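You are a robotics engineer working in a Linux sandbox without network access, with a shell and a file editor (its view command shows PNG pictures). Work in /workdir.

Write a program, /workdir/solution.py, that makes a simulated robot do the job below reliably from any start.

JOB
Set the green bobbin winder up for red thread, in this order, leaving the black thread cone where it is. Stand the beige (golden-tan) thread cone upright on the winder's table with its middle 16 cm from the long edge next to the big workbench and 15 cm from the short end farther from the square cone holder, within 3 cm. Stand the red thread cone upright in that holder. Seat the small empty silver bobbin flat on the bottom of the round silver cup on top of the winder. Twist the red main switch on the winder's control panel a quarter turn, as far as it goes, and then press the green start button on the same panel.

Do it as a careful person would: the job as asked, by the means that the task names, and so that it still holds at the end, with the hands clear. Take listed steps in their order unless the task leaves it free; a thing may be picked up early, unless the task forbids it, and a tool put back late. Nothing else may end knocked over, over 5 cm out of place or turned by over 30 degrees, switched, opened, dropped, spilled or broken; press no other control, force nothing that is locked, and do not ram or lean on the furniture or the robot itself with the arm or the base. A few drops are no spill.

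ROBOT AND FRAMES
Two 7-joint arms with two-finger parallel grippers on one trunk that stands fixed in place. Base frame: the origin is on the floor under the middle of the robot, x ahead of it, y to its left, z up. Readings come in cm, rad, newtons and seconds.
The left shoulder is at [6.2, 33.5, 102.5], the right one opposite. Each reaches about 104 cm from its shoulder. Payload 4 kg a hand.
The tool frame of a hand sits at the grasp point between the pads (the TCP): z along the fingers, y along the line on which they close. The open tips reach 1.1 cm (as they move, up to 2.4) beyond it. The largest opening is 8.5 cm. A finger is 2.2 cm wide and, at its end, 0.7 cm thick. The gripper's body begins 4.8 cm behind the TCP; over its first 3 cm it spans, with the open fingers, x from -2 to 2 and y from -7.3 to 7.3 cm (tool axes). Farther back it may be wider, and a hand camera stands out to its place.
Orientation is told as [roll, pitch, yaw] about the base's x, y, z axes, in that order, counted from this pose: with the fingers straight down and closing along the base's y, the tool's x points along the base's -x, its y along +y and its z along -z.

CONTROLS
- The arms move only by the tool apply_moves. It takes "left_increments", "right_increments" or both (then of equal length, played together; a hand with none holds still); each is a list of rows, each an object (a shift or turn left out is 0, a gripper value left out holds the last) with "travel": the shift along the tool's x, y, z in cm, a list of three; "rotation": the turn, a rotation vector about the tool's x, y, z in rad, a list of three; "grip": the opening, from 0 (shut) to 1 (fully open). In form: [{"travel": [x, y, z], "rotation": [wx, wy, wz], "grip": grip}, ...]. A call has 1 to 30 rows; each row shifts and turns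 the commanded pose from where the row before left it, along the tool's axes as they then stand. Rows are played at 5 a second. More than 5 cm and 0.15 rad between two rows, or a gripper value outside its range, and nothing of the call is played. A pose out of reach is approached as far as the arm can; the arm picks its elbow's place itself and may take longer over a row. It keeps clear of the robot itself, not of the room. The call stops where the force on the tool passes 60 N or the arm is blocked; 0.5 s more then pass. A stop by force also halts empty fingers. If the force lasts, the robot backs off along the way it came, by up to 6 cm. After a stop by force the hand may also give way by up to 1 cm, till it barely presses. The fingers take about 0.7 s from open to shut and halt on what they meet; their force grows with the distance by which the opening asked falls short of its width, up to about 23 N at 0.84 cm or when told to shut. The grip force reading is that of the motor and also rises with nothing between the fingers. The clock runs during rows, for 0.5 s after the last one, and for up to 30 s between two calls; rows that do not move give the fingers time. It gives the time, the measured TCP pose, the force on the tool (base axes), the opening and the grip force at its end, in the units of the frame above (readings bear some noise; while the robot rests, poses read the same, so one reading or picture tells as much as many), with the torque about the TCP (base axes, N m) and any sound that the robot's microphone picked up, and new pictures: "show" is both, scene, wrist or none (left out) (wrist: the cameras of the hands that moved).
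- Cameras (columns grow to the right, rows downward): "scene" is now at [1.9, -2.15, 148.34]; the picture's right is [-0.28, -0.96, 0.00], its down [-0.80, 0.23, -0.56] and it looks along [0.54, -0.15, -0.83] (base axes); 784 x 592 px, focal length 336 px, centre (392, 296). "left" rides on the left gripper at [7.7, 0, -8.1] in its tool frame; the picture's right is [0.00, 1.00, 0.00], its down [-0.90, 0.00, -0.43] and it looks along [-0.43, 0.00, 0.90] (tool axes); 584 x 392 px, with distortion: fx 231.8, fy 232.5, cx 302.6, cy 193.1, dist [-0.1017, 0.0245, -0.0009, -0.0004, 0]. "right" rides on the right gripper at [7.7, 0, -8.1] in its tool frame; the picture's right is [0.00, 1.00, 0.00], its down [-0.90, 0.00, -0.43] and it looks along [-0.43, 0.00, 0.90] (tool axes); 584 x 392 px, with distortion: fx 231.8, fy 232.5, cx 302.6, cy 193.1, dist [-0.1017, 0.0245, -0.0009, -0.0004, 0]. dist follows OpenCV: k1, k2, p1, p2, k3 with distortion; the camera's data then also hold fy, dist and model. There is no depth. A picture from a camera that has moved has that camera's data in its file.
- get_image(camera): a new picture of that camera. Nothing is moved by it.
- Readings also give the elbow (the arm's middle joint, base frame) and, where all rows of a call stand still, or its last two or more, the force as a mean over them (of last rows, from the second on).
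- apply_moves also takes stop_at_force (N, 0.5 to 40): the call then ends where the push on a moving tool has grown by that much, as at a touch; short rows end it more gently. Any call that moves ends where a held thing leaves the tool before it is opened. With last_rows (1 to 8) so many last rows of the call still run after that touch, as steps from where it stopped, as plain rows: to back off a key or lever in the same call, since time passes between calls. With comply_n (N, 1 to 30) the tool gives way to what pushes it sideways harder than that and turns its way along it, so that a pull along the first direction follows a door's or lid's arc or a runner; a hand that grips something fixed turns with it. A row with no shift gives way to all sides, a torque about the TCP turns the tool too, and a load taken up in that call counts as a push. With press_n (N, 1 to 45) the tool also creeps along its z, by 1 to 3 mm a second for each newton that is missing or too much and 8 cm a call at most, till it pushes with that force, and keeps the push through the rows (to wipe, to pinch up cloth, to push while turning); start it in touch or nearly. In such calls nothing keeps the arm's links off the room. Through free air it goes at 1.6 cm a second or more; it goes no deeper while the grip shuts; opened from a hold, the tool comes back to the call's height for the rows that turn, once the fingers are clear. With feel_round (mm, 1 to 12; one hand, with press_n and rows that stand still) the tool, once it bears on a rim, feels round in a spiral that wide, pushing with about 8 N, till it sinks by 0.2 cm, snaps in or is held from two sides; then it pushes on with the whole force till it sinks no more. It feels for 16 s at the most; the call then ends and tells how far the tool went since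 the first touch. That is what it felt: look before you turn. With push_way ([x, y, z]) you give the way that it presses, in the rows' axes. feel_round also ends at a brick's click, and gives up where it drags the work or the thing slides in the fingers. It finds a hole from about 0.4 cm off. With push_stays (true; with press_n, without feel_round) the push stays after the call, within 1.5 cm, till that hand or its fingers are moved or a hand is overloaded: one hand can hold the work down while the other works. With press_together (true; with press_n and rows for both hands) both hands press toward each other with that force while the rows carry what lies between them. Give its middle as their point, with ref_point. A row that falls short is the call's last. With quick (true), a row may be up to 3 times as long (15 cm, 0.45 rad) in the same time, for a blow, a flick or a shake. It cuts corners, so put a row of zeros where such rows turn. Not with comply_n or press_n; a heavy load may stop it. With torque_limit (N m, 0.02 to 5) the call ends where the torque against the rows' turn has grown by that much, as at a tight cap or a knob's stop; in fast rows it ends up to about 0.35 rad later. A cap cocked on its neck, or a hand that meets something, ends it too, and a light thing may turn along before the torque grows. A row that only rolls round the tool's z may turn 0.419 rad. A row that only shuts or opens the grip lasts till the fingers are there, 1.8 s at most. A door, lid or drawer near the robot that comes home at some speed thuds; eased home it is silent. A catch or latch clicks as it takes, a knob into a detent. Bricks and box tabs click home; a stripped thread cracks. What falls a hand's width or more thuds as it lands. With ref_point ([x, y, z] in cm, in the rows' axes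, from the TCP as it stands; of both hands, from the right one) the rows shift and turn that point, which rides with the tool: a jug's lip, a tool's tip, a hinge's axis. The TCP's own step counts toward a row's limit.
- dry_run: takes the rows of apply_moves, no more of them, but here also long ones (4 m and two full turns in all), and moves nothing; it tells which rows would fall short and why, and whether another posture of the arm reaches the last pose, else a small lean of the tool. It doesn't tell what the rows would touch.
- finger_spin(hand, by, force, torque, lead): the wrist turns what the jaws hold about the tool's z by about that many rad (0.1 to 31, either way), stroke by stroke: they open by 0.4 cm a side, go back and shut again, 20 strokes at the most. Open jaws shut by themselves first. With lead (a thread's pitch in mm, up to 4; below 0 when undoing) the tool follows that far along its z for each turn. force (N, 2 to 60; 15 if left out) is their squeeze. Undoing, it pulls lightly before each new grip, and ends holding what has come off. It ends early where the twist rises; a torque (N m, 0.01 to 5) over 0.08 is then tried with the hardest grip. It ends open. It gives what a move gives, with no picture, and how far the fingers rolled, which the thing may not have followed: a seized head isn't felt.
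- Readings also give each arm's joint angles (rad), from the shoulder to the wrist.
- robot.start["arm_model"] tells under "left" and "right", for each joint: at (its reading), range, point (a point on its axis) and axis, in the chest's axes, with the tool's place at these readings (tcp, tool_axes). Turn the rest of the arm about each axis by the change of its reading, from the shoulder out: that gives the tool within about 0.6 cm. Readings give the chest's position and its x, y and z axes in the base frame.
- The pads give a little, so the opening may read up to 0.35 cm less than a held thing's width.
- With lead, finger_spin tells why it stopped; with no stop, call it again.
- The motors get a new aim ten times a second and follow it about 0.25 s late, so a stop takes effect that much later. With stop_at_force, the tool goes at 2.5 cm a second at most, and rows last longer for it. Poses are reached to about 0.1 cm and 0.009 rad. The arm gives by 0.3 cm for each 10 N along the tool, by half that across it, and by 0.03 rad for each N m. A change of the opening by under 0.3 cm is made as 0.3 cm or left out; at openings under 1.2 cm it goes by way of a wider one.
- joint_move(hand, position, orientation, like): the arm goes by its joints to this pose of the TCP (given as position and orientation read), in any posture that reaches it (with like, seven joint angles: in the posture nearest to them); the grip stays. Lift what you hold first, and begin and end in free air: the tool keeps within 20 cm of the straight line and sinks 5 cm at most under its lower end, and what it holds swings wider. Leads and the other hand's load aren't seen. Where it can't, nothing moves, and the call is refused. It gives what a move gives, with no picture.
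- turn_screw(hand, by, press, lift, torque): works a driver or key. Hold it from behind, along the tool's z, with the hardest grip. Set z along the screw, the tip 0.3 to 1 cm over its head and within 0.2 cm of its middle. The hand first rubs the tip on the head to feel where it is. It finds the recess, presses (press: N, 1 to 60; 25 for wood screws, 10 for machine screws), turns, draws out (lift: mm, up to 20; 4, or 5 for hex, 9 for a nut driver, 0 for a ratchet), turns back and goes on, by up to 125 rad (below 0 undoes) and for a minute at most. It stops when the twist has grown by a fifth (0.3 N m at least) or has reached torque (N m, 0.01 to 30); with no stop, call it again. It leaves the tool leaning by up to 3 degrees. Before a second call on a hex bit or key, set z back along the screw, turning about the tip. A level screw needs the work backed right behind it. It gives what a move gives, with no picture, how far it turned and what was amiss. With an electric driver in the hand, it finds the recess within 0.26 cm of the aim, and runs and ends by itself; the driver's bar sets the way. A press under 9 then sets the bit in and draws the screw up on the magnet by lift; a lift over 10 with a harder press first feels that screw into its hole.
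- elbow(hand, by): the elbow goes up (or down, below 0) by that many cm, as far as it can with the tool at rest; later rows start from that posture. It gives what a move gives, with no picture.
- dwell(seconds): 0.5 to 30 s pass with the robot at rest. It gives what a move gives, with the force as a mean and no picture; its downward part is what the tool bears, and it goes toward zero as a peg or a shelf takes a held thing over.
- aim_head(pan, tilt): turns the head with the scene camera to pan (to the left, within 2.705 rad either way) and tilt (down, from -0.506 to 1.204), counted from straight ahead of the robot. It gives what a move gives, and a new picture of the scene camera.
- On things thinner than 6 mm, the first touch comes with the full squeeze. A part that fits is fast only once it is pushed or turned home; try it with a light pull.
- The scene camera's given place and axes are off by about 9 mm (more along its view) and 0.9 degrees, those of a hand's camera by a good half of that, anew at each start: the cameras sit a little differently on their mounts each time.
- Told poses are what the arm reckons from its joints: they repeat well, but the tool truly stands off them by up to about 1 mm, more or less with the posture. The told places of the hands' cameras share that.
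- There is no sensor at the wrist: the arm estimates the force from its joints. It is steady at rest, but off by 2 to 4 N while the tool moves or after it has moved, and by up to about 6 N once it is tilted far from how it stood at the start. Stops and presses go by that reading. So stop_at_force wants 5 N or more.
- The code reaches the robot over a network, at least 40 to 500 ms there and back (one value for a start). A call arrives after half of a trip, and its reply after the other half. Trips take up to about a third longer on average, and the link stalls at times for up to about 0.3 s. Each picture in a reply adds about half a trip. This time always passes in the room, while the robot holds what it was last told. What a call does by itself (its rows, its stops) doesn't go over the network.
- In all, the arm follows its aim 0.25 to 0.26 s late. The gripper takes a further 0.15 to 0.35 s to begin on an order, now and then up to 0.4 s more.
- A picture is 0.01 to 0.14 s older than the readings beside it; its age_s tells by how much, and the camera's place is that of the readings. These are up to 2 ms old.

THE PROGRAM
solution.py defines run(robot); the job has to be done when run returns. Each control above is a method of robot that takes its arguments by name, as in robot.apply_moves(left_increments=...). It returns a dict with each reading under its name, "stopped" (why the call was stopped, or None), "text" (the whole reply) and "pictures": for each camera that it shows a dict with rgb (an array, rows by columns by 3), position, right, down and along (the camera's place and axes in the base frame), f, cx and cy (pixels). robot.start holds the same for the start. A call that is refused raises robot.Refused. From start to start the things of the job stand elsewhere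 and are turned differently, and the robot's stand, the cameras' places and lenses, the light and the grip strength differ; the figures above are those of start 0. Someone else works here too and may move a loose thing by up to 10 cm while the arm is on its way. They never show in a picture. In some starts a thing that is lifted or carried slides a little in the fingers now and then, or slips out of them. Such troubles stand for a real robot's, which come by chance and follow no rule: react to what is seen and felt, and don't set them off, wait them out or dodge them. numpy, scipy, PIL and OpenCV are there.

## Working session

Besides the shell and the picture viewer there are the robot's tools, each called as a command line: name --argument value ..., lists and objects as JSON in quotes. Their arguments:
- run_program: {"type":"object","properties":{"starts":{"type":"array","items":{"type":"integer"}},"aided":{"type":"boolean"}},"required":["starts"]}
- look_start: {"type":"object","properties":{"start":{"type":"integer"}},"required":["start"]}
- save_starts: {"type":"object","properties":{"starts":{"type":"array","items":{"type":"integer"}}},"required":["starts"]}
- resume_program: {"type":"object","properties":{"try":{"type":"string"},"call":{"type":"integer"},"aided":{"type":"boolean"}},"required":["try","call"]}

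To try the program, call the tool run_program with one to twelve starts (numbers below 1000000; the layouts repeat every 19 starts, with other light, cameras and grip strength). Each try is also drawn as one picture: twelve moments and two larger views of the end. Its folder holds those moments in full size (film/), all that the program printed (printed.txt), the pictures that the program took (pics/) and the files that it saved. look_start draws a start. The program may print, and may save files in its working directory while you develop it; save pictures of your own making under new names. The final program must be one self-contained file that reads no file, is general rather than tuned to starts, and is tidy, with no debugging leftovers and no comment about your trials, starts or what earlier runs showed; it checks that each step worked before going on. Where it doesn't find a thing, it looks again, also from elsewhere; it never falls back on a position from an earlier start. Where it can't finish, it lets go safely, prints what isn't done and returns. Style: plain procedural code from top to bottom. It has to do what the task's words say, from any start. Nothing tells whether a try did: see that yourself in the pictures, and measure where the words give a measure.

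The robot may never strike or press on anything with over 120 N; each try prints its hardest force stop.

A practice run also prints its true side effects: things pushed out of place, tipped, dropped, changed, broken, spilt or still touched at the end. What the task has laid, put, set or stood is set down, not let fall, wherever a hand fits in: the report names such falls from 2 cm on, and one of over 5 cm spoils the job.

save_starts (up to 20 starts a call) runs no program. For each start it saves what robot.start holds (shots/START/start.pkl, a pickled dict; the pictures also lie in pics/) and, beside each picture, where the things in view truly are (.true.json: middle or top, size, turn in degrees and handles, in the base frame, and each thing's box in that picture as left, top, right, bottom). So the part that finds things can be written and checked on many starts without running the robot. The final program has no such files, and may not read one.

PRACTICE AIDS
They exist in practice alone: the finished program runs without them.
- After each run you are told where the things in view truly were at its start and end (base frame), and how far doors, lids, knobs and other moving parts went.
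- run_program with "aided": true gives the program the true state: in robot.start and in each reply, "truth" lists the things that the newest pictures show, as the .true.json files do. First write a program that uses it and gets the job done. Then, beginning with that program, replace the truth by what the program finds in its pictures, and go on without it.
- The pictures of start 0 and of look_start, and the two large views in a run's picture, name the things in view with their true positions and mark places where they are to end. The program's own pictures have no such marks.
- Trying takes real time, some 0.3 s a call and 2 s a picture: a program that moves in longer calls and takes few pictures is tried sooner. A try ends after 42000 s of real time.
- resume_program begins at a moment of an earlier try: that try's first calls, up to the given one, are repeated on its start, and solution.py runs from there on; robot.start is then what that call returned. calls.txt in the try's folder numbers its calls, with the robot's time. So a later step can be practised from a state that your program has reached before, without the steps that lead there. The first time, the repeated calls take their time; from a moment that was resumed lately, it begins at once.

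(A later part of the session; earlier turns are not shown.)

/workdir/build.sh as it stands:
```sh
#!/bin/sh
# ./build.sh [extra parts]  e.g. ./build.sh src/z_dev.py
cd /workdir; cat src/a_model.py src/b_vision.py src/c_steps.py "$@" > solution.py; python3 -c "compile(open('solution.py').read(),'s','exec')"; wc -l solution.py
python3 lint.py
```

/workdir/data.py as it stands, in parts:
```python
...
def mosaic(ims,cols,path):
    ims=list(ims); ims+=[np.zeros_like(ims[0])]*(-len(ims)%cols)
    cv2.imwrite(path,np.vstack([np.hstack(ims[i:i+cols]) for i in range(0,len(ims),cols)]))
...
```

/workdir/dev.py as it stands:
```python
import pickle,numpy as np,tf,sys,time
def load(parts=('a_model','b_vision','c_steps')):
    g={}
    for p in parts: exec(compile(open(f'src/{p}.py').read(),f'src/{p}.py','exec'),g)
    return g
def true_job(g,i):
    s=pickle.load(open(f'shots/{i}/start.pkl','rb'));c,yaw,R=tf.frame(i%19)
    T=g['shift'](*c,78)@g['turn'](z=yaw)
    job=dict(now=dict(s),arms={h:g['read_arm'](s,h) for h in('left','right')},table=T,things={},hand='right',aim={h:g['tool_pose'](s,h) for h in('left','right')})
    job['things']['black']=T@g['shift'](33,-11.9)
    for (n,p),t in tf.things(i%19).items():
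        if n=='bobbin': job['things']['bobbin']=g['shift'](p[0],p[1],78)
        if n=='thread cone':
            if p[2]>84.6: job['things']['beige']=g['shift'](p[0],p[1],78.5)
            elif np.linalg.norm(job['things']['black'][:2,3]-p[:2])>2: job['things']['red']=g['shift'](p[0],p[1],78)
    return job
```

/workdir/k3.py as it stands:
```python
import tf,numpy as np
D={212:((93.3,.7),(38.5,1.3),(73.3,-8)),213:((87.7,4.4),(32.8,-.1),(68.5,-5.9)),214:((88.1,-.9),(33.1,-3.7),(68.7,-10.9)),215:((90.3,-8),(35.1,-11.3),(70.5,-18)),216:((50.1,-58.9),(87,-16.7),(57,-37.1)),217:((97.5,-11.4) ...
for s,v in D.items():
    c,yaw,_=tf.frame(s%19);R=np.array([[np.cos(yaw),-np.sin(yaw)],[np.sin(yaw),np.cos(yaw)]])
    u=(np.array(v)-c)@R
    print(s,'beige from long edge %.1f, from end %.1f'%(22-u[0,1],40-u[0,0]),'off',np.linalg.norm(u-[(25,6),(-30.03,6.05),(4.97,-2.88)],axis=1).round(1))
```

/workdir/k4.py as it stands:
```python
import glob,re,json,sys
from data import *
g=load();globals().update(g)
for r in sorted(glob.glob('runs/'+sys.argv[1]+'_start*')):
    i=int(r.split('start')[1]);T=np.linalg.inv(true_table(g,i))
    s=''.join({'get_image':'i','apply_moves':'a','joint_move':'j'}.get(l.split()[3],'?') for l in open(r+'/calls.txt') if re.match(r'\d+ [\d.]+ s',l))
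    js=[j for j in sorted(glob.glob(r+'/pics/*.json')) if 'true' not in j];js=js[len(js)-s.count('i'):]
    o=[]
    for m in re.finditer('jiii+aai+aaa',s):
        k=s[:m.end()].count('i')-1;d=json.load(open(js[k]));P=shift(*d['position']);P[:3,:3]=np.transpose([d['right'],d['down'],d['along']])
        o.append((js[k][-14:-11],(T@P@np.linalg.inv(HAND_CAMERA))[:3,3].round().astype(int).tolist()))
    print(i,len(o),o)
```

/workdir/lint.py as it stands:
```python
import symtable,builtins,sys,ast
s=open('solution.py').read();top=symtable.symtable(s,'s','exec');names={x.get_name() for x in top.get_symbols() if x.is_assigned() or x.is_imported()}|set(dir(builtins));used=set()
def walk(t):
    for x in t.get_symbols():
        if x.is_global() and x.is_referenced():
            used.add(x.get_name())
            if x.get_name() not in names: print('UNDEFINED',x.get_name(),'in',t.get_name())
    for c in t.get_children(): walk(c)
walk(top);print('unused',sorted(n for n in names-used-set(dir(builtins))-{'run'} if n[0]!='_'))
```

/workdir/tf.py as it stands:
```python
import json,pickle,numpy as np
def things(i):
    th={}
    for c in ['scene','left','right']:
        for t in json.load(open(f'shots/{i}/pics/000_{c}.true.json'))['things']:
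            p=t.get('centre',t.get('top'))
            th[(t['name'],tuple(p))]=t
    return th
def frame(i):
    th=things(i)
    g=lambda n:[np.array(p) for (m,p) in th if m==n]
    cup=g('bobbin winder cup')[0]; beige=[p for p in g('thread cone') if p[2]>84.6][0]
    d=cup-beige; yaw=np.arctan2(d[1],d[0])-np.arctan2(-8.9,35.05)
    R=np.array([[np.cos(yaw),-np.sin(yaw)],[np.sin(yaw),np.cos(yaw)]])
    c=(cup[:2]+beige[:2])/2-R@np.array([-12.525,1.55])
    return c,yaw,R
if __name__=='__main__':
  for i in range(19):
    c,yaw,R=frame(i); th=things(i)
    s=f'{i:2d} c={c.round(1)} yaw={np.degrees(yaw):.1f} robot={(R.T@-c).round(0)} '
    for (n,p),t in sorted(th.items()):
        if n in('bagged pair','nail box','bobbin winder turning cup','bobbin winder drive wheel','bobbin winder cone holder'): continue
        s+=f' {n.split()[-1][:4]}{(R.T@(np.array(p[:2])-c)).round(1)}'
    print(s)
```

run_program --starts '[227,3009,1306,224]' --aided true

```text
start 227: the program ran to its end; ended at 275 s after 158 calls; force stops 0; side effects: none; picture: runs/027_start227/film.png
truly, at the start (base frame, cm): thread cone middle [31.9, 3.6, 84.9], turned 2.0 degrees; winder table top [62.1, -1.2, 78.0], turned -178.0 degrees; thread cone middle [84.0, -7.7, 84.4], turned -167.0 degrees; bobbin winder cone holder top [31.9, 3.6, 78.5], turned 2.0 degrees; bobbin middle [47.8, -14.3, 78.7], turned -26.0 degrees; bobbin winder cup top [67.2, -4.0, 81.6], turned 2.0 degrees; bobbin winder main switch middle [45.8, -10.3, 87.4], turned to -0.0 degrees (shut 0.0, open 90.0); bobbin winder start button middle [55.1, -9.0, 87.5], slid to -0.0 (shut 0.0, open 0.4); bobbin winder drive wheel middle [64.1, 6.9, 86.5], turned to -0.0 degrees (shut 0.0, open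 360.0); bobbin winder turning cup middle [67.2, -4.0, 81.5], turned to 0.0 degrees (shut 0.0, open 360.0)
truly, at the end (base frame, cm): thread cone middle [87.0, 5.6, 84.4], turned -58.0 degrees; winder table top [62.1, -1.2, 78.0], turned -178.0 degrees; thread cone middle [31.9, 3.6, 84.9], turned -122.0 degrees; bobbin winder cone holder top [31.9, 3.6, 78.5], turned 2.0 degrees; bobbin middle [67.2, -4.1, 82.3], turned -70.0 degrees; bobbin winder cup top [67.2, -4.0, 81.6], turned -43.0 degrees; bobbin winder main switch middle [45.8, -10.3, 87.4], turned to 90.0 degrees (shut 0.0, open 90.0); bobbin winder start button middle [55.1, -9.0, 87.5], slid to -0.0 (shut 0.0, open 0.4); bobbin winder turning cup middle [67.2, -4.0, 81.5], turned to 3195.2 degrees (shut 0.0, open 360.0); court shoe middle [43.1, 82.1, 94.1], turned 7.0 degrees; lining scraps middle [39.5, 68.1, 92.5], turned 87.0 degrees; bobbin winder drive wheel middle [64.1, 6.9, 86.5], turned to 6950.2 degrees (shut 0.0, open 360.0); bagged pair middle [53.7, 64.6, 104.5], turned 72.0 degrees; bagged pair middle [43.0, 97.6, 93.9], turned -169.0 degrees; thread cone middle [95.6, -11.8, 84.4], turned 92.0 degrees
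truly, parts that move: bobbin winder main switch turns from 0 (shut) to 90 (open) degrees: -0 at the start, -0 to 90 on the way, 90 at the end; bobbin winder start button slides from 0 (shut) to 4 (open) mm: -0 at the start, -0 to 4 on the way, -0 at the end; bobbin winder drive wheel turns from 0 (shut) to 360 (open) degrees: -0 at the start, -0 to 6950.2 on the way, 6950.2 at the end; bobbin winder turning cup turns from 0 (shut) to 360 (open) degrees: 0 at the start, -0.5 to 3195.2 on the way, 3195.2 at the end
All done
cpu 85

start 3009: the program ran to its end; ended at 250 s after 147 calls; force stops 0; side effects: none; picture: runs/027_start3009/film.png
truly, at the start (base frame, cm): thread cone middle [86.7, -16.5, 84.9], turned -131.0 degrees; winder table top [62.5, -35.2, 78.0], turned 49.0 degrees; thread cone middle [39.7, -45.5, 84.4], turned 75.0 degrees; bobbin winder cone holder top [86.7, -16.5, 78.5], turned -131.0 degrees; bobbin middle [52.2, -50.0, 78.7], turned -47.0 degrees; bobbin winder cup top [56.9, -37.0, 81.6], turned -131.0 degrees; bobbin winder main switch middle [67.1, -17.0, 87.4], turned to -0.0 degrees (shut 0.0, open 90.0); bobbin winder start button middle [61.6, -24.7, 87.5], slid to -0.0 (shut 0.0, open 0.4); thread cone middle [31.7, -52.1, 84.4], turned -41.0 degrees; bobbin winder drive wheel middle [67.0, -42.1, 86.5], turned to -0.0 degrees (shut 0.0, open 360.0); bobbin winder turning cup middle [56.9, -37.0, 81.5], turned to 0.0 degrees (shut 0.0, open 360.0)
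truly, at the end (base frame, cm): thread cone middle [50.0, -59.2, 84.4], turned 168.0 degrees; winder table top [62.5, -35.2, 78.0], turned 49.0 degrees; thread cone middle [86.7, -16.6, 84.9], turned 119.0 degrees; bobbin winder cone holder top [86.7, -16.5, 78.5], turned -131.0 degrees; bobbin middle [57.0, -36.9, 82.3], turned 14.0 degrees; bobbin winder cup top [56.9, -37.0, 81.6], turned -102.0 degrees; bobbin winder main switch middle [67.1, -17.1, 87.4], turned to 90.0 degrees (shut 0.0, open 90.0); bobbin winder start button middle [61.6, -24.7, 87.5], slid to -0.0 (shut 0.0, open 0.4); bobbin winder turning cup middle [56.9, -37.0, 81.5], turned to 3269.4 degrees (shut 0.0, open 360.0); nail box middle [82.5, 52.4, 92.7], turned -21.0 degrees; bobbin winder drive wheel middle [67.0, -42.1, 86.5], turned to 7109.7 degrees (shut 0.0, open 360.0); thread cone middle [31.7, -52.1, 84.4], turned -41.0 degrees
truly, parts that move: bobbin winder main switch turns from 0 (shut) to 90 (open) degrees: -0 at the start, -0 to 90 on the way, 90 at the end; bobbin winder start button slides from 0 (shut) to 4 (open) mm: -0 at the start, -0 to 3.5 on the way, -0 at the end; bobbin winder drive wheel turns from 0 (shut) to 360 (open) degrees: -0 at the start, -0 to 7109.7 on the way, 7109.7 at the end; bobbin winder turning cup turns from 0 (shut) to 360 (open) degrees: 0 at the start, 0 to 3269.4 on the way, 3269.4 at the end; heel nailer emergency stop slides from 0 (shut) to 8 (open) mm: 0 at the start, 0 to 0 on the way, 0 at the end
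All done
cpu 61

start 1306: the program ran to its end; ended at 247 s after 151 calls; force stops 0; side effects: none; picture: runs/027_start1306/film.png
truly, at the start (base frame, cm): thread cone middle [33.8, -26.8, 84.9], turned 5.0 degrees; thread cone middle [83.0, -46.5, 84.4], turned -83.0 degrees; bobbin middle [77.8, -23.8, 78.7], turned 25.0 degrees; bobbin winder cup top [69.4, -32.8, 81.6], turned 5.0 degrees; bobbin winder main switch middle [48.2, -40.1, 87.4], turned to -0.0 degrees (shut 0.0, open 90.0); bobbin winder start button middle [57.5, -38.4, 87.5], slid to -0.0 (shut 0.0, open 0.4); bobbin winder drive wheel middle [65.7, -22.1, 86.5], turned to -0.0 degrees (shut 0.0, open 360.0); bagged pair middle [59.0, 24.8, 93.4], turned -16.0 degrees
truly, at the end (base frame, cm): thread cone middle [90.0, -22.2, 84.4], turned -41.0 degrees; thread cone middle [33.9, -27.0, 84.9], turned -45.0 degrees; bobbin middle [69.3, -32.8, 82.3], turned 133.0 degrees; bobbin winder cup top [69.4, -32.8, 81.6], turned 128.0 degrees; bobbin winder main switch middle [48.2, -40.1, 87.4], turned to 90.0 degrees (shut 0.0, open 90.0); bobbin winder start button middle [57.5, -38.4, 87.5], slid to -0.0 (shut 0.0, open 0.4); bobbin winder turning cup middle [69.4, -32.8, 81.5], turned to 3723.2 degrees (shut 0.0, open 360.0); bobbin winder drive wheel middle [65.7, -22.1, 86.5], turned to 8119.6 degrees (shut 0.0, open 360.0); lining scraps middle [38.6, 38.0, 92.5], turned 89.0 degrees; thread cone middle [98.0, -39.4, 84.4], turned 95.0 degrees
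truly, parts that move: bobbin winder main switch turns from 0 (shut) to 90 (open) degrees: -0 at the start, -0 to 90 on the way, 90 at the end; bobbin winder start button slides from 0 (shut) to 4 (open) mm: -0 at the start, -0 to 3.8 on the way, -0 at the end; bobbin winder drive wheel turns from 0 (shut) to 360 (open) degrees: -0 at the start, -0 to 8119.6 on the way, 8119.6 at the end; bobbin winder turning cup turns from 0 (shut) to 360 (open) degrees: 0 at the start, 0 to 3723.2 on the way, 3723.2 at the end
All done
cpu 53

start 224: the program ran to its end; ended at 373 s after 188 calls; force stops 0; side effects: none; picture: runs/027_start224/film.png
truly, at the start (base frame, cm): thread cone middle [39.6, -7.7, 84.9], turned 1.0 degrees; winder table top [69.8, -13.0, 78.0], turned -179.0 degrees; thread cone middle [80.1, -30.2, 84.4], turned 70.0 degrees; bobbin winder cone holder top [39.6, -7.7, 78.5], turned 1.0 degrees; bobbin middle [67.5, -27.9, 78.7], turned 134.0 degrees; bobbin winder cup top [74.9, -15.8, 81.6], turned 1.0 degrees; bobbin winder main switch middle [53.3, -21.9, 87.4], turned to -0.0 degrees (shut 0.0, open 90.0); bobbin winder start button middle [62.7, -20.7, 87.5], slid to -0.0 (shut 0.0, open 0.4); bobbin winder drive wheel middle [71.8, -4.9, 86.5], turned to -0.0 degrees (shut 0.0, open 360.0); bobbin winder turning cup middle [74.9, -15.8, 81.5], turned to 0.0 degrees (shut 0.0, open 360.0)
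truly, at the end (base frame, cm): thread cone middle [94.9, -6.5, 84.4], turned -44.0 degrees; winder table top [69.8, -13.0, 78.0], turned -179.0 degrees; thread cone middle [39.7, -7.5, 84.9], turned 112.0 degrees; bobbin middle [74.8, -15.9, 82.3], turned -28.0 degrees; bobbin winder cup top [74.9, -15.8, 81.6], turned -150.0 degrees; bobbin winder main switch middle [53.3, -21.9, 87.4], turned to 90.0 degrees (shut 0.0, open 90.0); bobbin winder start button middle [62.7, -20.7, 87.5], slid to -0.0 (shut 0.0, open 0.4); bobbin winder turning cup middle [74.9, -15.8, 81.5], turned to 3808.5 degrees (shut 0.0, open 360.0); court shoe middle [52.0, 70.6, 94.1], turned 6.0 degrees; bobbin winder drive wheel middle [71.8, -4.9, 86.5], turned to 8328.3 degrees (shut 0.0, open 360.0); lining scraps middle [48.2, 56.6, 92.5], turned 86.0 degrees; bagged pair middle [62.4, 52.9, 104.5], turned 71.0 degrees; thread cone middle [103.1, -24.1, 84.4], turned 91.0 degrees
truly, parts that move: bobbin winder main switch turns from 0 (shut) to 90 (open) degrees: -0 at the start, -0 to 90 on the way, 90 at the end; bobbin winder start button slides from 0 (shut) to 4 (open) mm: -0 at the start, -0 to 4 on the way, -0 at the end; bobbin winder drive wheel turns from 0 (shut) to 360 (open) degrees: -0 at the start, -0 to 8328.3 on the way, 8328.3 at the end; bobbin winder turning cup turns from 0 (shut) to 360 (open) degrees: 0 at the start, 0 to 3808.5 on the way, 3808.5 at the end
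#80 stopped in row 9 (right hand): the held thing left the tool; the comma 
#80 carry red -> None
#84 confirm red -> False fit 0.38 seen 1.0
#84 move_thing red -> False
All done
cpu 107
```

```bash
cd /workdir && python3 -c "
from data import *
ims=[]
for r,a,b in(('022_start1306',108,166),('022_start224',130,150)):
    print(' '.join(l.split()[0]+l.split()[3][0]+l.split()[1] for l in open(f'runs/{r}/calls.txt') if a<=int(l.split()[0])<=b))
    for p in sorted(glob.glob(f'runs/{r}/pics/*right.png')):
        k=int(p.split('/')[-1][:3])
        if a<=k<=b: ims.append(cv2.putText(cv2.imread(p)[90:330,160:440].copy(),r[9:]+' '+str(k),(5,20),0,.6,(255,0,255),2))
mosaic(ims,5,'v/a.png')"
```

```text
108j188.4 109g188.6 110j192.3 111g192.4 112j196.2 113g196.3 114j199.9 115g200.0 116g200.9 117j211.1 118j213.6 119j216.1 120j218.8 121g218.9 122g219.8 123g221.2 124a223.4 125a224.9 126g225.1 127a228.8 128a230.2 129a231.0 130a232.6 131a234.2 132a235.8 133a237.6 134a239.3 135a240.1 136a241.4 137a243.2 138g243.4 139j249.9 140g250.0 141g251.0 142g252.2 143a254.5 144a255.9 145g256.0 146a259.5 147a260.9 148a262.1 149a263.6 150g263.7 151g264.7 152a267.7 153g267.8 154g268.9 155a273.2 156a274.6 157a276.4 158g276.5 159a278.9 160j283.5 161g283.6 162g284.7 163a286.8 164j290.8 165j294.6 166a295.4
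130a270.2 131a271.9 132a273.2 133a274.7 134g274.9 135g276.8 136a282.1 137g282.4 138g284.3 139a289.7 140a291.2 141a293.3 142g293.5 143a297.1 144j301.3 145g301.6 146g303.6 147a306.9 148j309.4 149j312.1 150j314.7
```

View /workdir/v/a.png

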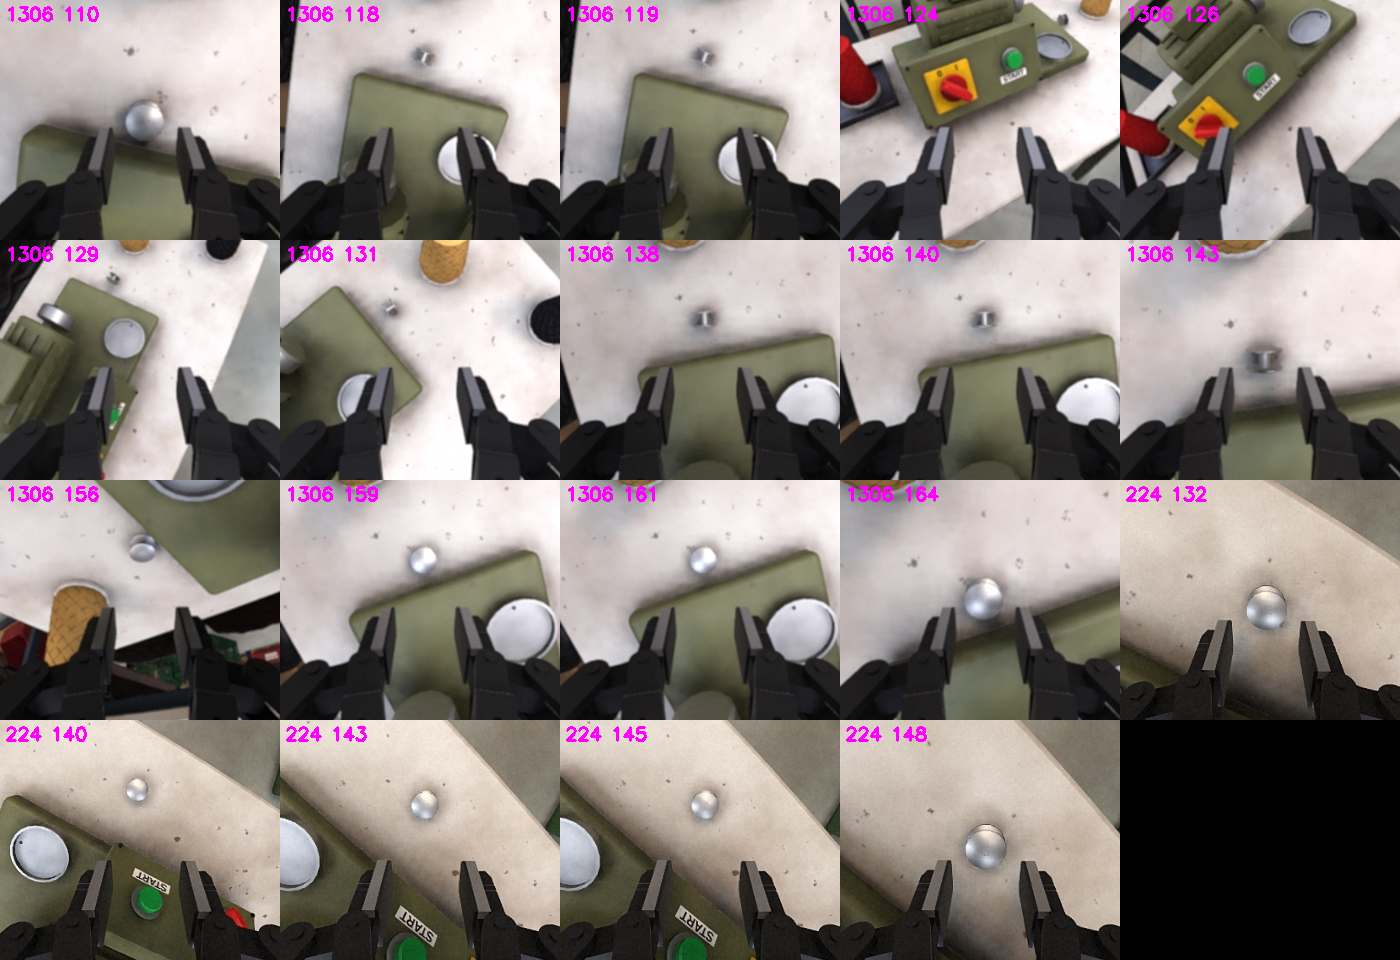

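```bash
cd /workdir && ./build.sh && awk 'length>120' solution.py; cp solution.py final_028.py; grep -n "print\|open(\|pickle\|truth\|sleep" solution.py; sed -n '/^def connect/,/^def go_by_joints/p' solution.py | head -18
```

```text
1512 solution.py
unused []
1512:    print("Not done: " + "; ".join(left_over) if left_over else "All done")
def connect(start, goal, targets, advance):
    """Grow routes from both ends toward the targets till two meet, and cut its corners. Gives None if none meet."""
    trees = [[start]], [[goal]]
    for count, target in enumerate(targets):
        for tree in trees[::-1] if count % 2 else trees:
            route = tree[np.linalg.norm([route[-1] - target for route in tree], axis=1).argmin()]
            target = advance(route[-1], target)
            tree.append(route + [target])
        if trees[0][-1][-1] is trees[1][-1][-1]:
            route, rest = [start], trees[1][-1] + trees[0][-1][:0:-1]
            while rest:
                farthest = next((k for k, q in enumerate(rest) if advance(route[-1], q) is q), -1)
                route, rest = route + [rest[farthest]], rest[:farthest]
            return route
    return None


def joint_route(job, hand, goal):
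```

run_program --starts '[4005,4006,4007,4008,4009,4010,4011,4012,4013,4016]'

```text
start 4005: the program ran to its end; ended at 265 s after 162 calls; force stops 0; side effects: none; picture: runs/028_start4005/film.png
truly, at the start (base frame, cm): thread cone middle [39.6, -7.7, 84.9], turned 1.0 degrees; winder table top [69.8, -13.0, 78.0], turned -179.0 degrees; thread cone middle [80.1, -30.2, 84.4], turned 70.0 degrees; bobbin winder cone holder top [39.6, -7.7, 78.5], turned 1.0 degrees; bobbin middle [67.5, -27.9, 78.7], turned 134.0 degrees; bobbin winder cup top [74.9, -15.8, 81.6], turned 1.0 degrees; bobbin winder main switch middle [53.3, -21.9, 87.4], turned to -0.0 degrees (shut 0.0, open 90.0); bobbin winder start button middle [62.7, -20.7, 87.5], slid to -0.0 (shut 0.0, open 0.4); bobbin winder drive wheel middle [71.8, -4.9, 86.5], turned to -0.0 degrees (shut 0.0, open 360.0)
truly, at the end (base frame, cm): thread cone middle [94.9, -6.7, 84.4], turned -44.0 degrees; winder table top [69.8, -13.0, 78.0], turned -179.0 degrees; thread cone middle [39.7, -7.8, 84.9], turned 24.0 degrees; bobbin middle [75.0, -15.9, 82.3], turned -164.0 degrees; bobbin winder cup top [74.9, -15.8, 81.6], turned 37.0 degrees; bobbin winder main switch middle [53.3, -21.9, 87.4], turned to 90.0 degrees (shut 0.0, open 90.0); bobbin winder start button middle [62.7, -20.7, 87.5], slid to -0.0 (shut 0.0, open 0.4); bobbin winder turning cup middle [74.9, -15.8, 81.5], turned to 3635.8 degrees (shut 0.0, open 360.0); bobbin winder drive wheel middle [71.8, -4.9, 86.5], turned to 7906.1 degrees (shut 0.0, open 360.0); lining scraps middle [48.2, 56.6, 92.5], turned 86.0 degrees; bagged pair middle [62.4, 52.9, 104.5], turned 71.0 degrees; thread cone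 middle [103.1, -24.1, 84.4], turned 91.0 degrees
truly, parts that move: bobbin winder main switch turns from 0 (shut) to 90 (open) degrees: -0 at the start, -0 to 90 on the way, 90 at the end; bobbin winder start button slides from 0 (shut) to 4 (open) mm: -0 at the start, -0 to 4 on the way, -0 at the end; bobbin winder drive wheel turns from 0 (shut) to 360 (open) degrees: -0 at the start, -0 to 7906.1 on the way, 7906.1 at the end; bobbin winder turning cup turns from 0 (shut) to 360 (open) degrees: 0 at the start, 0 to 3635.8 on the way, 3635.8 at the end
All done

start 4006: the program ran to its end; ended at 274 s after 154 calls; force stops 0; side effects: none; picture: runs/028_start4006/film.png
truly, at the start (base frame, cm): thread cone middle [32.7, -1.9, 84.9], turned -3.0 degrees; winder table top [62.3, -9.6, 78.0], turned 177.0 degrees; thread cone middle [83.6, -21.9, 84.4], turned 158.0 degrees; bobbin winder cone holder top [32.7, -1.9, 78.5], turned -3.0 degrees; bobbin middle [56.1, -28.6, 78.7], turned 138.0 degrees; bobbin winder cup top [67.1, -12.9, 81.6], turned -3.0 degrees; bobbin winder main switch middle [45.1, -17.1, 87.4], turned to -0.0 degrees (shut 0.0, open 90.0); bobbin winder start button middle [54.6, -16.8, 87.5], slid to -0.0 (shut 0.0, open 0.4); bobbin winder drive wheel middle [65.0, -1.8, 86.5], turned to -0.0 degrees (shut 0.0, open 360.0); bobbin winder turning cup middle [67.1, -12.9, 81.5], turned to 0.0 degrees (shut 0.0, open 360.0)
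truly, at the end (base frame, cm): thread cone middle [87.6, -5.4, 84.4], turned 26.0 degrees; winder table top [62.3, -9.6, 78.0], turned 177.0 degrees; thread cone middle [32.8, -1.8, 84.9], turned 158.0 degrees; bobbin middle [67.1, -13.0, 82.3], turned -128.0 degrees; bobbin winder cup top [67.1, -12.9, 81.6], turned 90.0 degrees; bobbin winder main switch middle [45.1, -17.1, 87.4], turned to 90.0 degrees (shut 0.0, open 90.0); bobbin winder start button middle [54.6, -16.8, 87.5], slid to -0.0 (shut 0.0, open 0.4); bobbin winder turning cup middle [67.1, -12.9, 81.5], turned to 3693.4 degrees (shut 0.0, open 360.0); court shoe middle [51.6, 75.1, 94.1], turned 1.0 degrees; bobbin winder drive wheel middle [65.0, -1.8, 86.5], turned to 8047.5 degrees (shut 0.0, open 360.0); lining scraps middle [46.7, 61.5, 92.5], turned 81.0 degrees; bagged pair middle [60.4, 56.6, 104.5], turned 66.0 degrees; bagged pair middle [53.1, 90.5, 93.9], turned -175.0 degrees; thread cone middle [94.5, -23.5, 84.4], turned 87.0 degrees
truly, parts that move: bobbin winder main switch turns from 0 (shut) to 90 (open) degrees: -0 at the start, -0 to 90 on the way, 90 at the end; bobbin winder start button slides from 0 (shut) to 4 (open) mm: -0 at the start, -0 to 4 on the way, -0 at the end; bobbin winder drive wheel turns from 0 (shut) to 360 (open) degrees: -0 at the start, -0 to 8047.5 on the way, 8047.5 at the end; bobbin winder turning cup turns from 0 (shut) to 360 (open) degrees: 0 at the start, 0 to 3693.4 on the way, 3693.4 at the end
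All done

start 4007: the program ran to its end; ended at 306 s after 154 calls; force stops 0; side effects: none; picture: runs/028_start4007/film.png
truly, at the start (base frame, cm): thread cone middle [41.0, -15.8, 84.9], turned 7.0 degrees; thread cone middle [95.0, -19.0, 84.4], turned 132.0 degrees; bobbin middle [67.4, -31.8, 78.7], turned 4.0 degrees; bobbin winder cup top [76.8, -20.5, 81.6], turned 7.0 degrees; bobbin winder main switch middle [55.9, -28.5, 87.4], turned to -0.0 degrees (shut 0.0, open 90.0); bobbin winder start button middle [65.1, -26.5, 87.5], slid to -0.0 (shut 0.0, open 0.4); bobbin winder drive wheel middle [72.7, -9.9, 86.5], turned to -0.0 degrees (shut 0.0, open 360.0)
truly, at the end (base frame, cm): thread cone middle [95.5, -8.2, 84.4], turned -101.0 degrees; thread cone middle [41.0, -15.8, 84.9], turned 177.0 degrees; bobbin middle [76.7, -20.5, 82.3], turned 174.0 degrees; bobbin winder cup top [76.8, -20.5, 81.6], turned 176.0 degrees; bobbin winder main switch middle [55.9, -28.5, 87.4], turned to 90.0 degrees (shut 0.0, open 90.0); bobbin winder start button middle [65.1, -26.5, 87.5], slid to -0.0 (shut 0.0, open 0.4); bobbin winder turning cup middle [76.8, -20.5, 81.5], turned to 3769.3 degrees (shut 0.0, open 360.0); bobbin winder drive wheel middle [72.7, -9.9, 86.5], turned to 8236.9 degrees (shut 0.0, open 360.0); lining scraps middle [43.4, 49.1, 92.5], turned 92.0 degrees; thread cone middle [105.7, -26.1, 84.4], turned 97.0 degrees
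truly, parts that move: bobbin winder main switch turns from 0 (shut) to 90 (open) degrees: -0 at the start, -0 to 90 on the way, 90 at the end; bobbin winder start button slides from 0 (shut) to 4 (open) mm: -0 at the start, -0 to 3.3 on the way, -0 at the end; bobbin winder drive wheel turns from 0 (shut) to 360 (open) degrees: -0 at the start, -0 to 8236.9 on the way, 8236.9 at the end; bobbin winder turning cup turns from 0 (shut) to 360 (open) degrees: 0 at the start, 0 to 3769.3 on the way, 3769.3 at the end
All done

start 4008: the program ran to its end; ended at 415 s after 200 calls; force stops 0; side effects: none; picture: runs/028_start4008/film.png
truly, at the start (base frame, cm): thread cone middle [31.9, 3.6, 84.9], turned 2.0 degrees; winder table top [62.1, -1.2, 78.0], turned -178.0 degrees; thread cone middle [84.0, -7.7, 84.4], turned -167.0 degrees; bobbin winder cone holder top [31.9, 3.6, 78.5], turned 2.0 degrees; bobbin middle [47.8, -14.3, 78.7], turned -26.0 degrees; bobbin winder cup top [67.2, -4.0, 81.6], turned 2.0 degrees; bobbin winder main switch middle [45.8, -10.3, 87.4], turned to -0.0 degrees (shut 0.0, open 90.0); bobbin winder start button middle [55.1, -9.0, 87.5], slid to -0.0 (shut 0.0, open 0.4); bobbin winder drive wheel middle [64.1, 6.9, 86.5], turned to -0.0 degrees (shut 0.0, open 360.0); bobbin winder turning cup middle [67.2, -4.0, 81.5], turned to 0.0 degrees (shut 0.0, open 360.0)
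truly, at the end (base frame, cm): thread cone middle [86.9, 6.0, 84.4], turned 176.0 degrees; winder table top [62.1, -1.2, 78.0], turned -178.0 degrees; thread cone middle [32.2, 3.5, 84.9], turned -177.0 degrees; bobbin winder cone holder top [31.9, 3.6, 78.5], turned 2.0 degrees; bobbin middle [67.2, -4.0, 82.3], turned -137.0 degrees; bobbin winder cup top [67.2, -4.0, 81.6], turned -106.0 degrees; bobbin winder main switch middle [45.8, -10.3, 87.4], turned to 90.0 degrees (shut 0.0, open 90.0); bobbin winder start button middle [55.1, -9.0, 87.5], slid to -0.0 (shut 0.0, open 0.4); lining scraps middle [39.5, 68.1, 92.5], turned 87.0 degrees; bobbin winder turning cup middle [67.2, -4.0, 81.5], turned to 3851.5 degrees (shut 0.0, open 360.0); court shoe middle [43.1, 82.1, 94.1], turned 7.0 degrees; bagged pair middle [53.7, 64.6, 104.5], turned 72.0 degrees; bobbin winder drive wheel middle [64.1, 6.9, 86.5], turned to 8554.3 degrees (shut 0.0, open 360.0); bagged pair middle [59.4, 54.1, 93.4], turned -18.0 degrees; thread cone middle [95.6, -11.8, 84.4], turned 92.0 degrees
truly, parts that move: bobbin winder main switch turns from 0 (shut) to 90 (open) degrees: -0 at the start, -0 to 90 on the way, 90 at the end; bobbin winder start button slides from 0 (shut) to 4 (open) mm: -0 at the start, -0 to 4 on the way, -0 at the end; bobbin winder drive wheel turns from 0 (shut) to 360 (open) degrees: -0 at the start, -0 to 8554.3 on the way, 8554.3 at the end; bobbin winder turning cup turns from 0 (shut) to 360 (open) degrees: 0 at the start, 0 to 3851.5 on the way, 3851.5 at the end
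All done

start 4009: the program ran to its end; ended at 306 s after 160 calls; force stops 0; side effects: none; picture: runs/028_start4009/film.png
truly, at the start (base frame, cm): thread cone middle [36.0, 1.3, 84.9], turned 7.0 degrees; winder table top [66.5, -1.3, 78.0], turned -173.0 degrees; thread cone middle [86.5, -9.1, 84.4], turned 67.0 degrees; bobbin winder cone holder top [36.0, 1.3, 78.5], turned 7.0 degrees; bobbin middle [52.8, -20.3, 78.7], turned 79.0 degrees; bobbin winder cup top [71.8, -3.7, 81.6], turned 7.0 degrees; bobbin winder main switch middle [50.8, -11.6, 87.4], turned to -0.0 degrees (shut 0.0, open 90.0); bobbin winder start button middle [60.1, -9.6, 87.5], slid to -0.0 (shut 0.0, open 0.4); bobbin winder drive wheel middle [67.8, 6.9, 86.5], turned to -0.0 degrees (shut 0.0, open 360.0)
truly, at the end (base frame, cm): thread cone middle [90.9, 7.3, 84.4], turned -54.0 degrees; winder table top [66.5, -1.3, 78.0], turned -173.0 degrees; thread cone middle [36.1, 1.1, 84.9], turned 52.0 degrees; bobbin middle [71.8, -3.7, 82.3], turned -18.0 degrees; bobbin winder cup top [71.8, -3.7, 81.6], turned -121.0 degrees; bobbin winder main switch middle [50.9, -11.6, 87.4], turned to 90.0 degrees (shut 0.0, open 90.0); bobbin winder start button middle [60.1, -9.6, 87.5], slid to -0.0 (shut 0.0, open 0.4); bobbin winder turning cup middle [71.8, -3.7, 81.5], turned to 3832.1 degrees (shut 0.0, open 360.0); lining scraps middle [38.9, 66.1, 92.5], turned 91.0 degrees; court shoe middle [41.4, 80.4, 94.1], turned 11.0 degrees; bobbin winder drive wheel middle [67.8, 6.9, 86.5], turned to 8427.3 degrees (shut 0.0, open 360.0); bagged pair middle [53.3, 63.7, 104.5], turned 76.0 degrees; bagged pair middle [59.7, 53.6, 93.4], turned -14.0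 degrees; thread cone middle [100.6, -9.5, 84.4], turned 97.0 degrees
truly, parts that move: bobbin winder main switch turns from 0 (shut) to 90 (open) degrees: -0 at the start, -0 to 90 on the way, 90 at the end; bobbin winder start button slides from 0 (shut) to 4 (open) mm: -0 at the start, -0 to 3.9 on the way, -0 at the end; bobbin winder drive wheel turns from 0 (shut) to 360 (open) degrees: -0 at the start, -0 to 8427.3 on the way, 8427.3 at the end; bobbin winder turning cup turns from 0 (shut) to 360 (open) degrees: 0 at the start, -0.7 to 3832.1 on the way, 3832.1 at the end
All done

start 4010: the program ran to its end; ended at 269 s after 151 calls; force stops 0; side effects: none; picture: runs/028_start4010/film.png
truly, at the start (base frame, cm): thread cone middle [32.6, -29.8, 84.9], turned 1.0 degrees; thread cone middle [83.0, -43.1, 84.4], turned -56.0 degrees; bobbin winder cone holder top [32.6, -29.8, 78.5], turned 1.0 degrees; bobbin middle [77.8, -27.6, 78.7], turned -53.0 degrees; bobbin winder cup top [67.7, -38.1, 81.6], turned 1.0 degrees; bobbin winder main switch middle [46.1, -44.0, 87.4], turned to -0.0 degrees (shut 0.0, open 90.0); bobbin winder start button middle [55.5, -42.9, 87.5], slid to -0.0 (shut 0.0, open 0.4); bagged pair middle [61.0, 20.0, 93.4], turned -19.0 degrees; bagged pair middle [55.6, 30.7, 104.5], turned 71.0 degrees; bobbin winder drive wheel middle [64.8, -27.2, 86.5], turned to -0.0 degrees (shut 0.0, open 360.0); lining scraps middle [41.5, 34.4, 92.5], turned 86.0 degrees; bobbin winder turning cup middle [67.7, -38.1, 81.5], turned to 0.0 degrees (shut 0.0, open 360.0)
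truly, at the end (base frame, cm): thread cone middle [88.9, -29.1, 84.4], turned -59.0 degrees; thread cone middle [32.6, -29.8, 84.9], turned -12.0 degrees; bobbin winder cone holder top [32.6, -29.8, 78.5], turned 1.0 degrees; bobbin middle [67.7, -38.2, 82.3], turned -109.0 degrees; bobbin winder cup top [67.7, -38.1, 81.6], turned -54.0 degrees; bobbin winder main switch middle [46.2, -44.0, 87.4], turned to 90.0 degrees (shut 0.0, open 90.0); bobbin winder start button middle [55.5, -42.9, 87.5], slid to -0.0 (shut 0.0, open 0.4); bobbin winder turning cup middle [67.7, -38.1, 81.5], turned to 3545.2 degrees (shut 0.0, open 360.0); bobbin winder drive wheel middle [64.8, -27.2, 86.5], turned to 7710.0 degrees (shut 0.0, open 360.0); thread cone middle [95.9, -46.6, 84.4], turned 91.0 degrees; lining scraps middle [41.5, 34.4, 92.5], turned 86.0 degrees
truly, parts that move: bobbin winder main switch turns from 0 (shut) to 90 (open) degrees: -0 at the start, -0 to 90 on the way, 90 at the end; bobbin winder start button slides from 0 (shut) to 4 (open) mm: -0 at the start, -0 to 3.3 on the way, -0 at the end; bobbin winder drive wheel turns from 0 (shut) to 360 (open) degrees: -0 at the start, -0 to 7710 on the way, 7710 at the end; bobbin winder turning cup turns from 0 (shut) to 360 (open) degrees: 0 at the start, -0.1 to 3545.2 on the way, 3545.2 at the end
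All done

start 4011: the program ran to its end; ended at 295 s after 152 calls; force stops 0; side effects: none; picture: runs/028_start4011/film.png
truly, at the start (base frame, cm): thread cone middle [34.1, -6.7, 84.9], turned -1.0 degrees; winder table top [64.1, -13.0, 78.0], turned 179.0 degrees; thread cone middle [81.3, -31.8, 84.4], turned -18.0 degrees; bobbin winder cone holder top [34.1, -6.7, 78.5], turned -1.0 degrees; bobbin middle [76.2, -22.6, 78.7], turned -33.0 degrees; bobbin winder cup top [69.0, -16.0, 81.6], turned -1.0 degrees; bobbin winder main switch middle [47.3, -21.3, 87.4], turned to -0.0 degrees (shut 0.0, open 90.0); bobbin winder start button middle [56.7, -20.5, 87.5], slid to -0.0 (shut 0.0, open 0.4); bobbin winder drive wheel middle [66.4, -5.0, 86.5], turned to -0.0 degrees (shut 0.0, open 360.0)
truly, at the end (base frame, cm): thread cone middle [89.3, -7.4, 84.4], turned -61.0 degrees; winder table top [64.1, -13.0, 78.0], turned 179.0 degrees; thread cone middle [34.3, -6.6, 84.9], turned -18.0 degrees; bobbin middle [69.0, -16.0, 82.3], turned 73.0 degrees; bobbin winder cup top [69.0, -16.0, 81.6], turned 73.0 degrees; bobbin winder main switch middle [47.3, -21.3, 87.4], turned to 90.0 degrees (shut 0.0, open 90.0); bobbin winder start button middle [56.7, -20.5, 87.5], slid to -0.0 (shut 0.0, open 0.4); bobbin winder turning cup middle [69.0, -16.0, 81.5], turned to 3673.1 degrees (shut 0.0, open 360.0); bobbin winder drive wheel middle [66.4, -5.0, 86.5], turned to 8005.2 degrees (shut 0.0, open 360.0); lining scraps middle [45.0, 57.3, 92.5], turned 84.0 degrees; thread cone middle [96.9, -25.3, 84.4], turned 89.0 degrees
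truly, parts that move: bobbin winder main switch turns from 0 (shut) to 90 (open) degrees: -0 at the start, -0 to 90 on the way, 90 at the end; bobbin winder start button slides from 0 (shut) to 4 (open) mm: -0 at the start, -0 to 3.6 on the way, -0 at the end; bobbin winder drive wheel turns from 0 (shut) to 360 (open) degrees: -0 at the start, -0 to 8005.2 on the way, 8005.2 at the end; bobbin winder turning cup turns from 0 (shut) to 360 (open) degrees: 0 at the start, -2.4 to 3673.1 on the way, 3673.1 at the end
All done

start 4012: the program ran to its end; ended at 349 s after 178 calls; force stops 0; side effects: none; picture: runs/028_start4012/film.png
truly, at the start (base frame, cm): thread cone middle [38.4, 1.3, 84.9], turned 0.0 degrees; winder table top [68.3, -5.0, 78.0], turned 180.0 degrees; thread cone middle [92.0, -19.4, 84.4], turned 70.0 degrees; bobbin middle [63.5, -17.6, 78.7], turned 156.0 degrees; bobbin winder cup top [73.3, -8.0, 81.6], turned 0.0 degrees; bobbin winder main switch middle [51.5, -13.3, 87.4], turned to -0.0 degrees (shut 0.0, open 90.0); bobbin winder start button middle [61.0, -12.5, 87.5], slid to -0.0 (shut 0.0, open 0.4); bobbin winder drive wheel middle [70.6, 3.0, 86.5], turned to -0.0 degrees (shut 0.0, open 360.0); bobbin winder turning cup middle [73.3, -8.0, 81.5], turned to 0.0 degrees (shut 0.0, open 360.0)
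truly, at the end (base frame, cm): thread cone middle [93.4, 0.7, 84.4], turned -74.0 degrees; winder table top [68.3, -5.0, 78.0], turned 180.0 degrees; thread cone middle [38.4, 1.3, 84.9], turned 54.0 degrees; bobbin middle [73.4, -8.0, 82.3], turned 46.0 degrees; bobbin winder cup top [73.3, -8.0, 81.6], turned -112.0 degrees; bobbin winder main switch middle [51.6, -13.3, 87.4], turned to 90.0 degrees (shut 0.0, open 90.0); bobbin winder start button middle [61.0, -12.5, 87.5], slid to -0.0 (shut 0.0, open 0.4); bobbin winder turning cup middle [73.3, -8.0, 81.5], turned to 3848.1 degrees (shut 0.0, open 360.0); lining scraps middle [49.1, 65.3, 92.5], turned 84.0 degrees; court shoe middle [53.3, 79.1, 94.1], turned 4.0 degrees; bobbin winder drive wheel middle [70.6, 3.0, 86.5], turned to 8539.5 degrees (shut 0.0, open 360.0); bagged pair middle [63.1, 61.1, 104.5], turned 69.0 degrees; bagged pair middle [54.0, 94.6, 93.9], turned -172.0 degrees; thread cone middle [101.2, -17.2, 84.4], turned 90.0 degrees
truly, parts that move: bobbin winder main switch turns from 0 (shut) to 90 (open) degrees: -0 at the start, -0 to 90 on the way, 90 at the end; bobbin winder start button slides from 0 (shut) to 4 (open) mm: -0 at the start, -0 to 4 on the way, -0 at the end; bobbin winder drive wheel turns from 0 (shut) to 360 (open) degrees: -0 at the start, -0 to 8539.5 on the way, 8539.5 at the end; bobbin winder turning cup turns from 0 (shut) to 360 (open) degrees: 0 at the start, -0.3 to 3848.1 on the way, 3848.1 at the end
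All done

start 4013: the program ran to its end; ended at 432 s after 190 calls; force stops 0; side effects: none; picture: runs/028_start4013/film.png
truly, at the start (base frame, cm): thread cone middle [32.8, -0.2, 84.9], turned 5.0 degrees; winder table top [63.2, -3.5, 78.0], turned -175.0 degrees; thread cone middle [85.7, -20.0, 84.4], turned 45.0 degrees; bobbin winder cone holder top [32.8, -0.2, 78.5], turned 5.0 degrees; bobbin middle [55.4, -19.2, 78.7], turned -37.0 degrees; bobbin winder cup top [68.5, -6.0, 81.6], turned 5.0 degrees; bobbin winder main switch middle [47.4, -13.4, 87.4], turned to -0.0 degrees (shut 0.0, open 90.0); bobbin winder start button middle [56.7, -11.7, 87.5], slid to -0.0 (shut 0.0, open 0.4); bobbin winder drive wheel middle [64.8, 4.7, 86.5], turned to -0.0 degrees (shut 0.0, open 360.0); bobbin winder turning cup middle [68.5, -6.0, 81.5], turned to 0.0 degrees (shut 0.0, open 360.0)
truly, at the end (base frame, cm): thread cone middle [87.7, 4.6, 84.4], turned -41.0 degrees; winder table top [63.2, -3.5, 78.0], turned -175.0 degrees; thread cone middle [32.7, -0.1, 84.9], turned 32.0 degrees; bobbin middle [68.5, -5.9, 82.3], turned -146.0 degrees; bobbin winder cup top [68.5, -6.0, 81.6], turned -106.0 degrees; bobbin winder main switch middle [47.4, -13.4, 87.4], turned to 90.0 degrees (shut 0.0, open 90.0); bobbin winder start button middle [56.7, -11.7, 87.5], slid to -0.0 (shut 0.0, open 0.4); bobbin winder turning cup middle [68.5, -6.0, 81.5], turned to 3848.4 degrees (shut 0.0, open 360.0); bobbin winder drive wheel middle [64.8, 4.7, 86.5], turned to 8563.3 degrees (shut 0.0, open 360.0); lining scraps middle [37.2, 64.5, 92.5], turned 90.0 degrees; bagged pair middle [51.5, 61.8, 104.5], turned 75.0 degrees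; thread cone middle [97.2, -12.5, 84.4], turned 95.0 degrees
truly, parts that move: bobbin winder main switch turns from 0 (shut) to 90 (open) degrees: -0 at the start, -0 to 90 on the way, 90 at the end; bobbin winder start button slides from 0 (shut) to 4 (open) mm: -0 at the start, -0 to 3.5 on the way, -0 at the end; bobbin winder drive wheel turns from 0 (shut) to 360 (open) degrees: -0 at the start, -0 to 8563.3 on the way, 8563.3 at the end; bobbin winder turning cup turns from 0 (shut) to 360 (open) degrees: 0 at the start, 0 to 3848.4 on the way, 3848.4 at the end
All done

start 4016: the program ran to its end; ended at 281 s after 144 calls; force stops 0; side effects: none; picture: runs/028_start4016/film.png
truly, at the start (base frame, cm): thread cone middle [86.7, -16.5, 84.9], turned -131.0 degrees; winder table top [62.5, -35.2, 78.0], turned 49.0 degrees; thread cone middle [39.7, -45.5, 84.4], turned 75.0 degrees; bobbin winder cone holder top [86.7, -16.5, 78.5], turned -131.0 degrees; bobbin middle [52.2, -50.0, 78.7], turned -47.0 degrees; bobbin winder cup top [56.9, -37.0, 81.6], turned -131.0 degrees; bobbin winder main switch middle [67.1, -17.0, 87.4], turned to -0.0 degrees (shut 0.0, open 90.0); bobbin winder start button middle [61.6, -24.7, 87.5], slid to -0.0 (shut 0.0, open 0.4); nail box middle [82.5, 52.4, 92.7], turned -21.0 degrees; thread cone middle [31.7, -52.1, 84.4], turned -41.0 degrees; bobbin winder turning cup middle [56.9, -37.0, 81.5], turned to 0.0 degrees (shut 0.0, open 360.0); bobbin winder drive wheel middle [67.0, -42.1, 86.5], turned to -0.0 degrees (shut 0.0, open 360.0)
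truly, at the end (base frame, cm): thread cone middle [50.0, -59.0, 84.4], turned 169.0 degrees; winder table top [62.5, -35.2, 78.0], turned 49.0 degrees; thread cone middle [86.7, -16.6, 84.9], turned 119.0 degrees; bobbin winder cone holder top [86.7, -16.5, 78.5], turned -131.0 degrees; bobbin middle [56.8, -37.0, 82.3], turned -147.0 degrees; bobbin winder cup top [56.9, -37.0, 81.6], turned 85.0 degrees; bobbin winder main switch middle [67.1, -17.1, 87.4], turned to 90.0 degrees (shut 0.0, open 90.0); bobbin winder start button middle [61.6, -24.7, 87.5], slid to -0.0 (shut 0.0, open 0.4); nail box middle [82.5, 52.4, 92.7], turned -21.0 degrees; bobbin winder turning cup middle [56.9, -37.0, 81.5], turned to 3816.5 degrees (shut 0.0, open 360.0); bobbin winder drive wheel middle [67.0, -42.1, 86.5], turned to 8370.1 degrees (shut 0.0, open 360.0); thread cone middle [31.7, -52.1, 84.4], turned -41.0 degrees
truly, parts that move: bobbin winder main switch turns from 0 (shut) to 90 (open) degrees: -0 at the start, -0 to 90 on the way, 90 at the end; bobbin winder start button slides from 0 (shut) to 4 (open) mm: -0 at the start, -0 to 3.5 on the way, -0 at the end; bobbin winder turning cup turns from 0 (shut) to 360 (open) degrees: 0 at the start, 0 to 3816.5 on the way, 3816.5 at the end; bobbin winder drive wheel turns from 0 (shut) to 360 (open) degrees: -0 at the start, -0 to 8370.1 on the way, 8370.1 at the end
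All done
```

```bash
cd /workdir && python3 - <<'EOF'
import re
s=open('k3.py').read()
s=re.sub(r'D=\{.*\}','D={4005:((94.9,-6.7),(39.7,-7.8),(75,-15.9)),4006:((87.6,-5.4),(32.8,-1.8),(67.1,-13)),4007:((95.5,-8.2),(41,-15.8),(76.7,-20.5)),4008:((86.9,6),(32.2,3.5),(67.2,-4)),4009:((90.9,7.3),(36.1,1.1),(71.8,-3.7)),4010:((88.9,-29.1),(32.6,-29.8),(67.7,-38.2)),4011:((89.3,-7.4),(34.3,-6.6),(69,-16)),4012:((93.4,.7),(38.4,1.3),(73.4,-8)),4013:((87.7,4.6),(32.7,-.1),(68.5,-5.9)),4016:((50,-59),(86.7,-16.6),(56.8,-37))}',s)
exec(s)
EOF
python3 k4.py 028 | awk '$2>3' | cut -c1-190; cmp solution.py runs/028_start4016/solution.py && echo same; python3 -c "
from data import *
import subprocess,ast
ims=[]
for l in subprocess.check_output(['python3','k4.py','028'],text=True).splitlines():
    i,n,o=l.split(' ',2)
    if int(n)>3:
        row=[cv2.putText(cv2.resize(cv2.imread(f'runs/028_start{i}/pics/{k}_right.png'),(220,148)),i+' '+k,(3,15),0,.5,(255,0,255),2) for k,_ in ast.literal_eval(o)]
        ims+=row+[row[0]*0]*(-len(row)%5)
mosaic(ims,5,'v/a.png')"
```

```text
4005 beige from long edge 16.3, from end 14.8 off [0.4 0.2 0.2]
4006 beige from long edge 16.2, from end 15.0 off [0.2 0.1 0.1]
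4007 beige from long edge 14.9, from end 15.0 off [1.1 0.1 0.1]
4008 beige from long edge 15.6, from end 15.0 off [0.4 0.3 0. ]
4009 beige from long edge 16.1, from end 14.8 off [0.2 0.3 0. ]
4010 beige from long edge 16.2, from end 13.7 off [1.3 0.1 0.1]
4011 beige from long edge 16.1, from end 14.8 off [0.2 0.2 0. ]
4012 beige from long edge 16.0, from end 15.0 off [0.  0.1 0.1]
4013 beige from long edge 16.0, from end 14.9 off [0.1 0.1 0.1]
4016 beige from long edge 15.6, from end 13.9 off [1.2 0.1 0.1]
4008 4 [('033', [-32, 7, 14]), ('075', [-30, -16, 8]), ('116', [20, -7, 13]), ('161', [-14, -15, 5])]
4012 4 [('034', [-30, 3, 14]), ('058', [-23, -18, 13]), ('092', [21, -13, 13]), ('135', [-5, -15, 6])]
4013 4 [('035', [-29, 4, 14]), ('082', [7, -14, 13]), ('110', [19, -18, 13]), ('152', [-9, -16, 6])]
same
```

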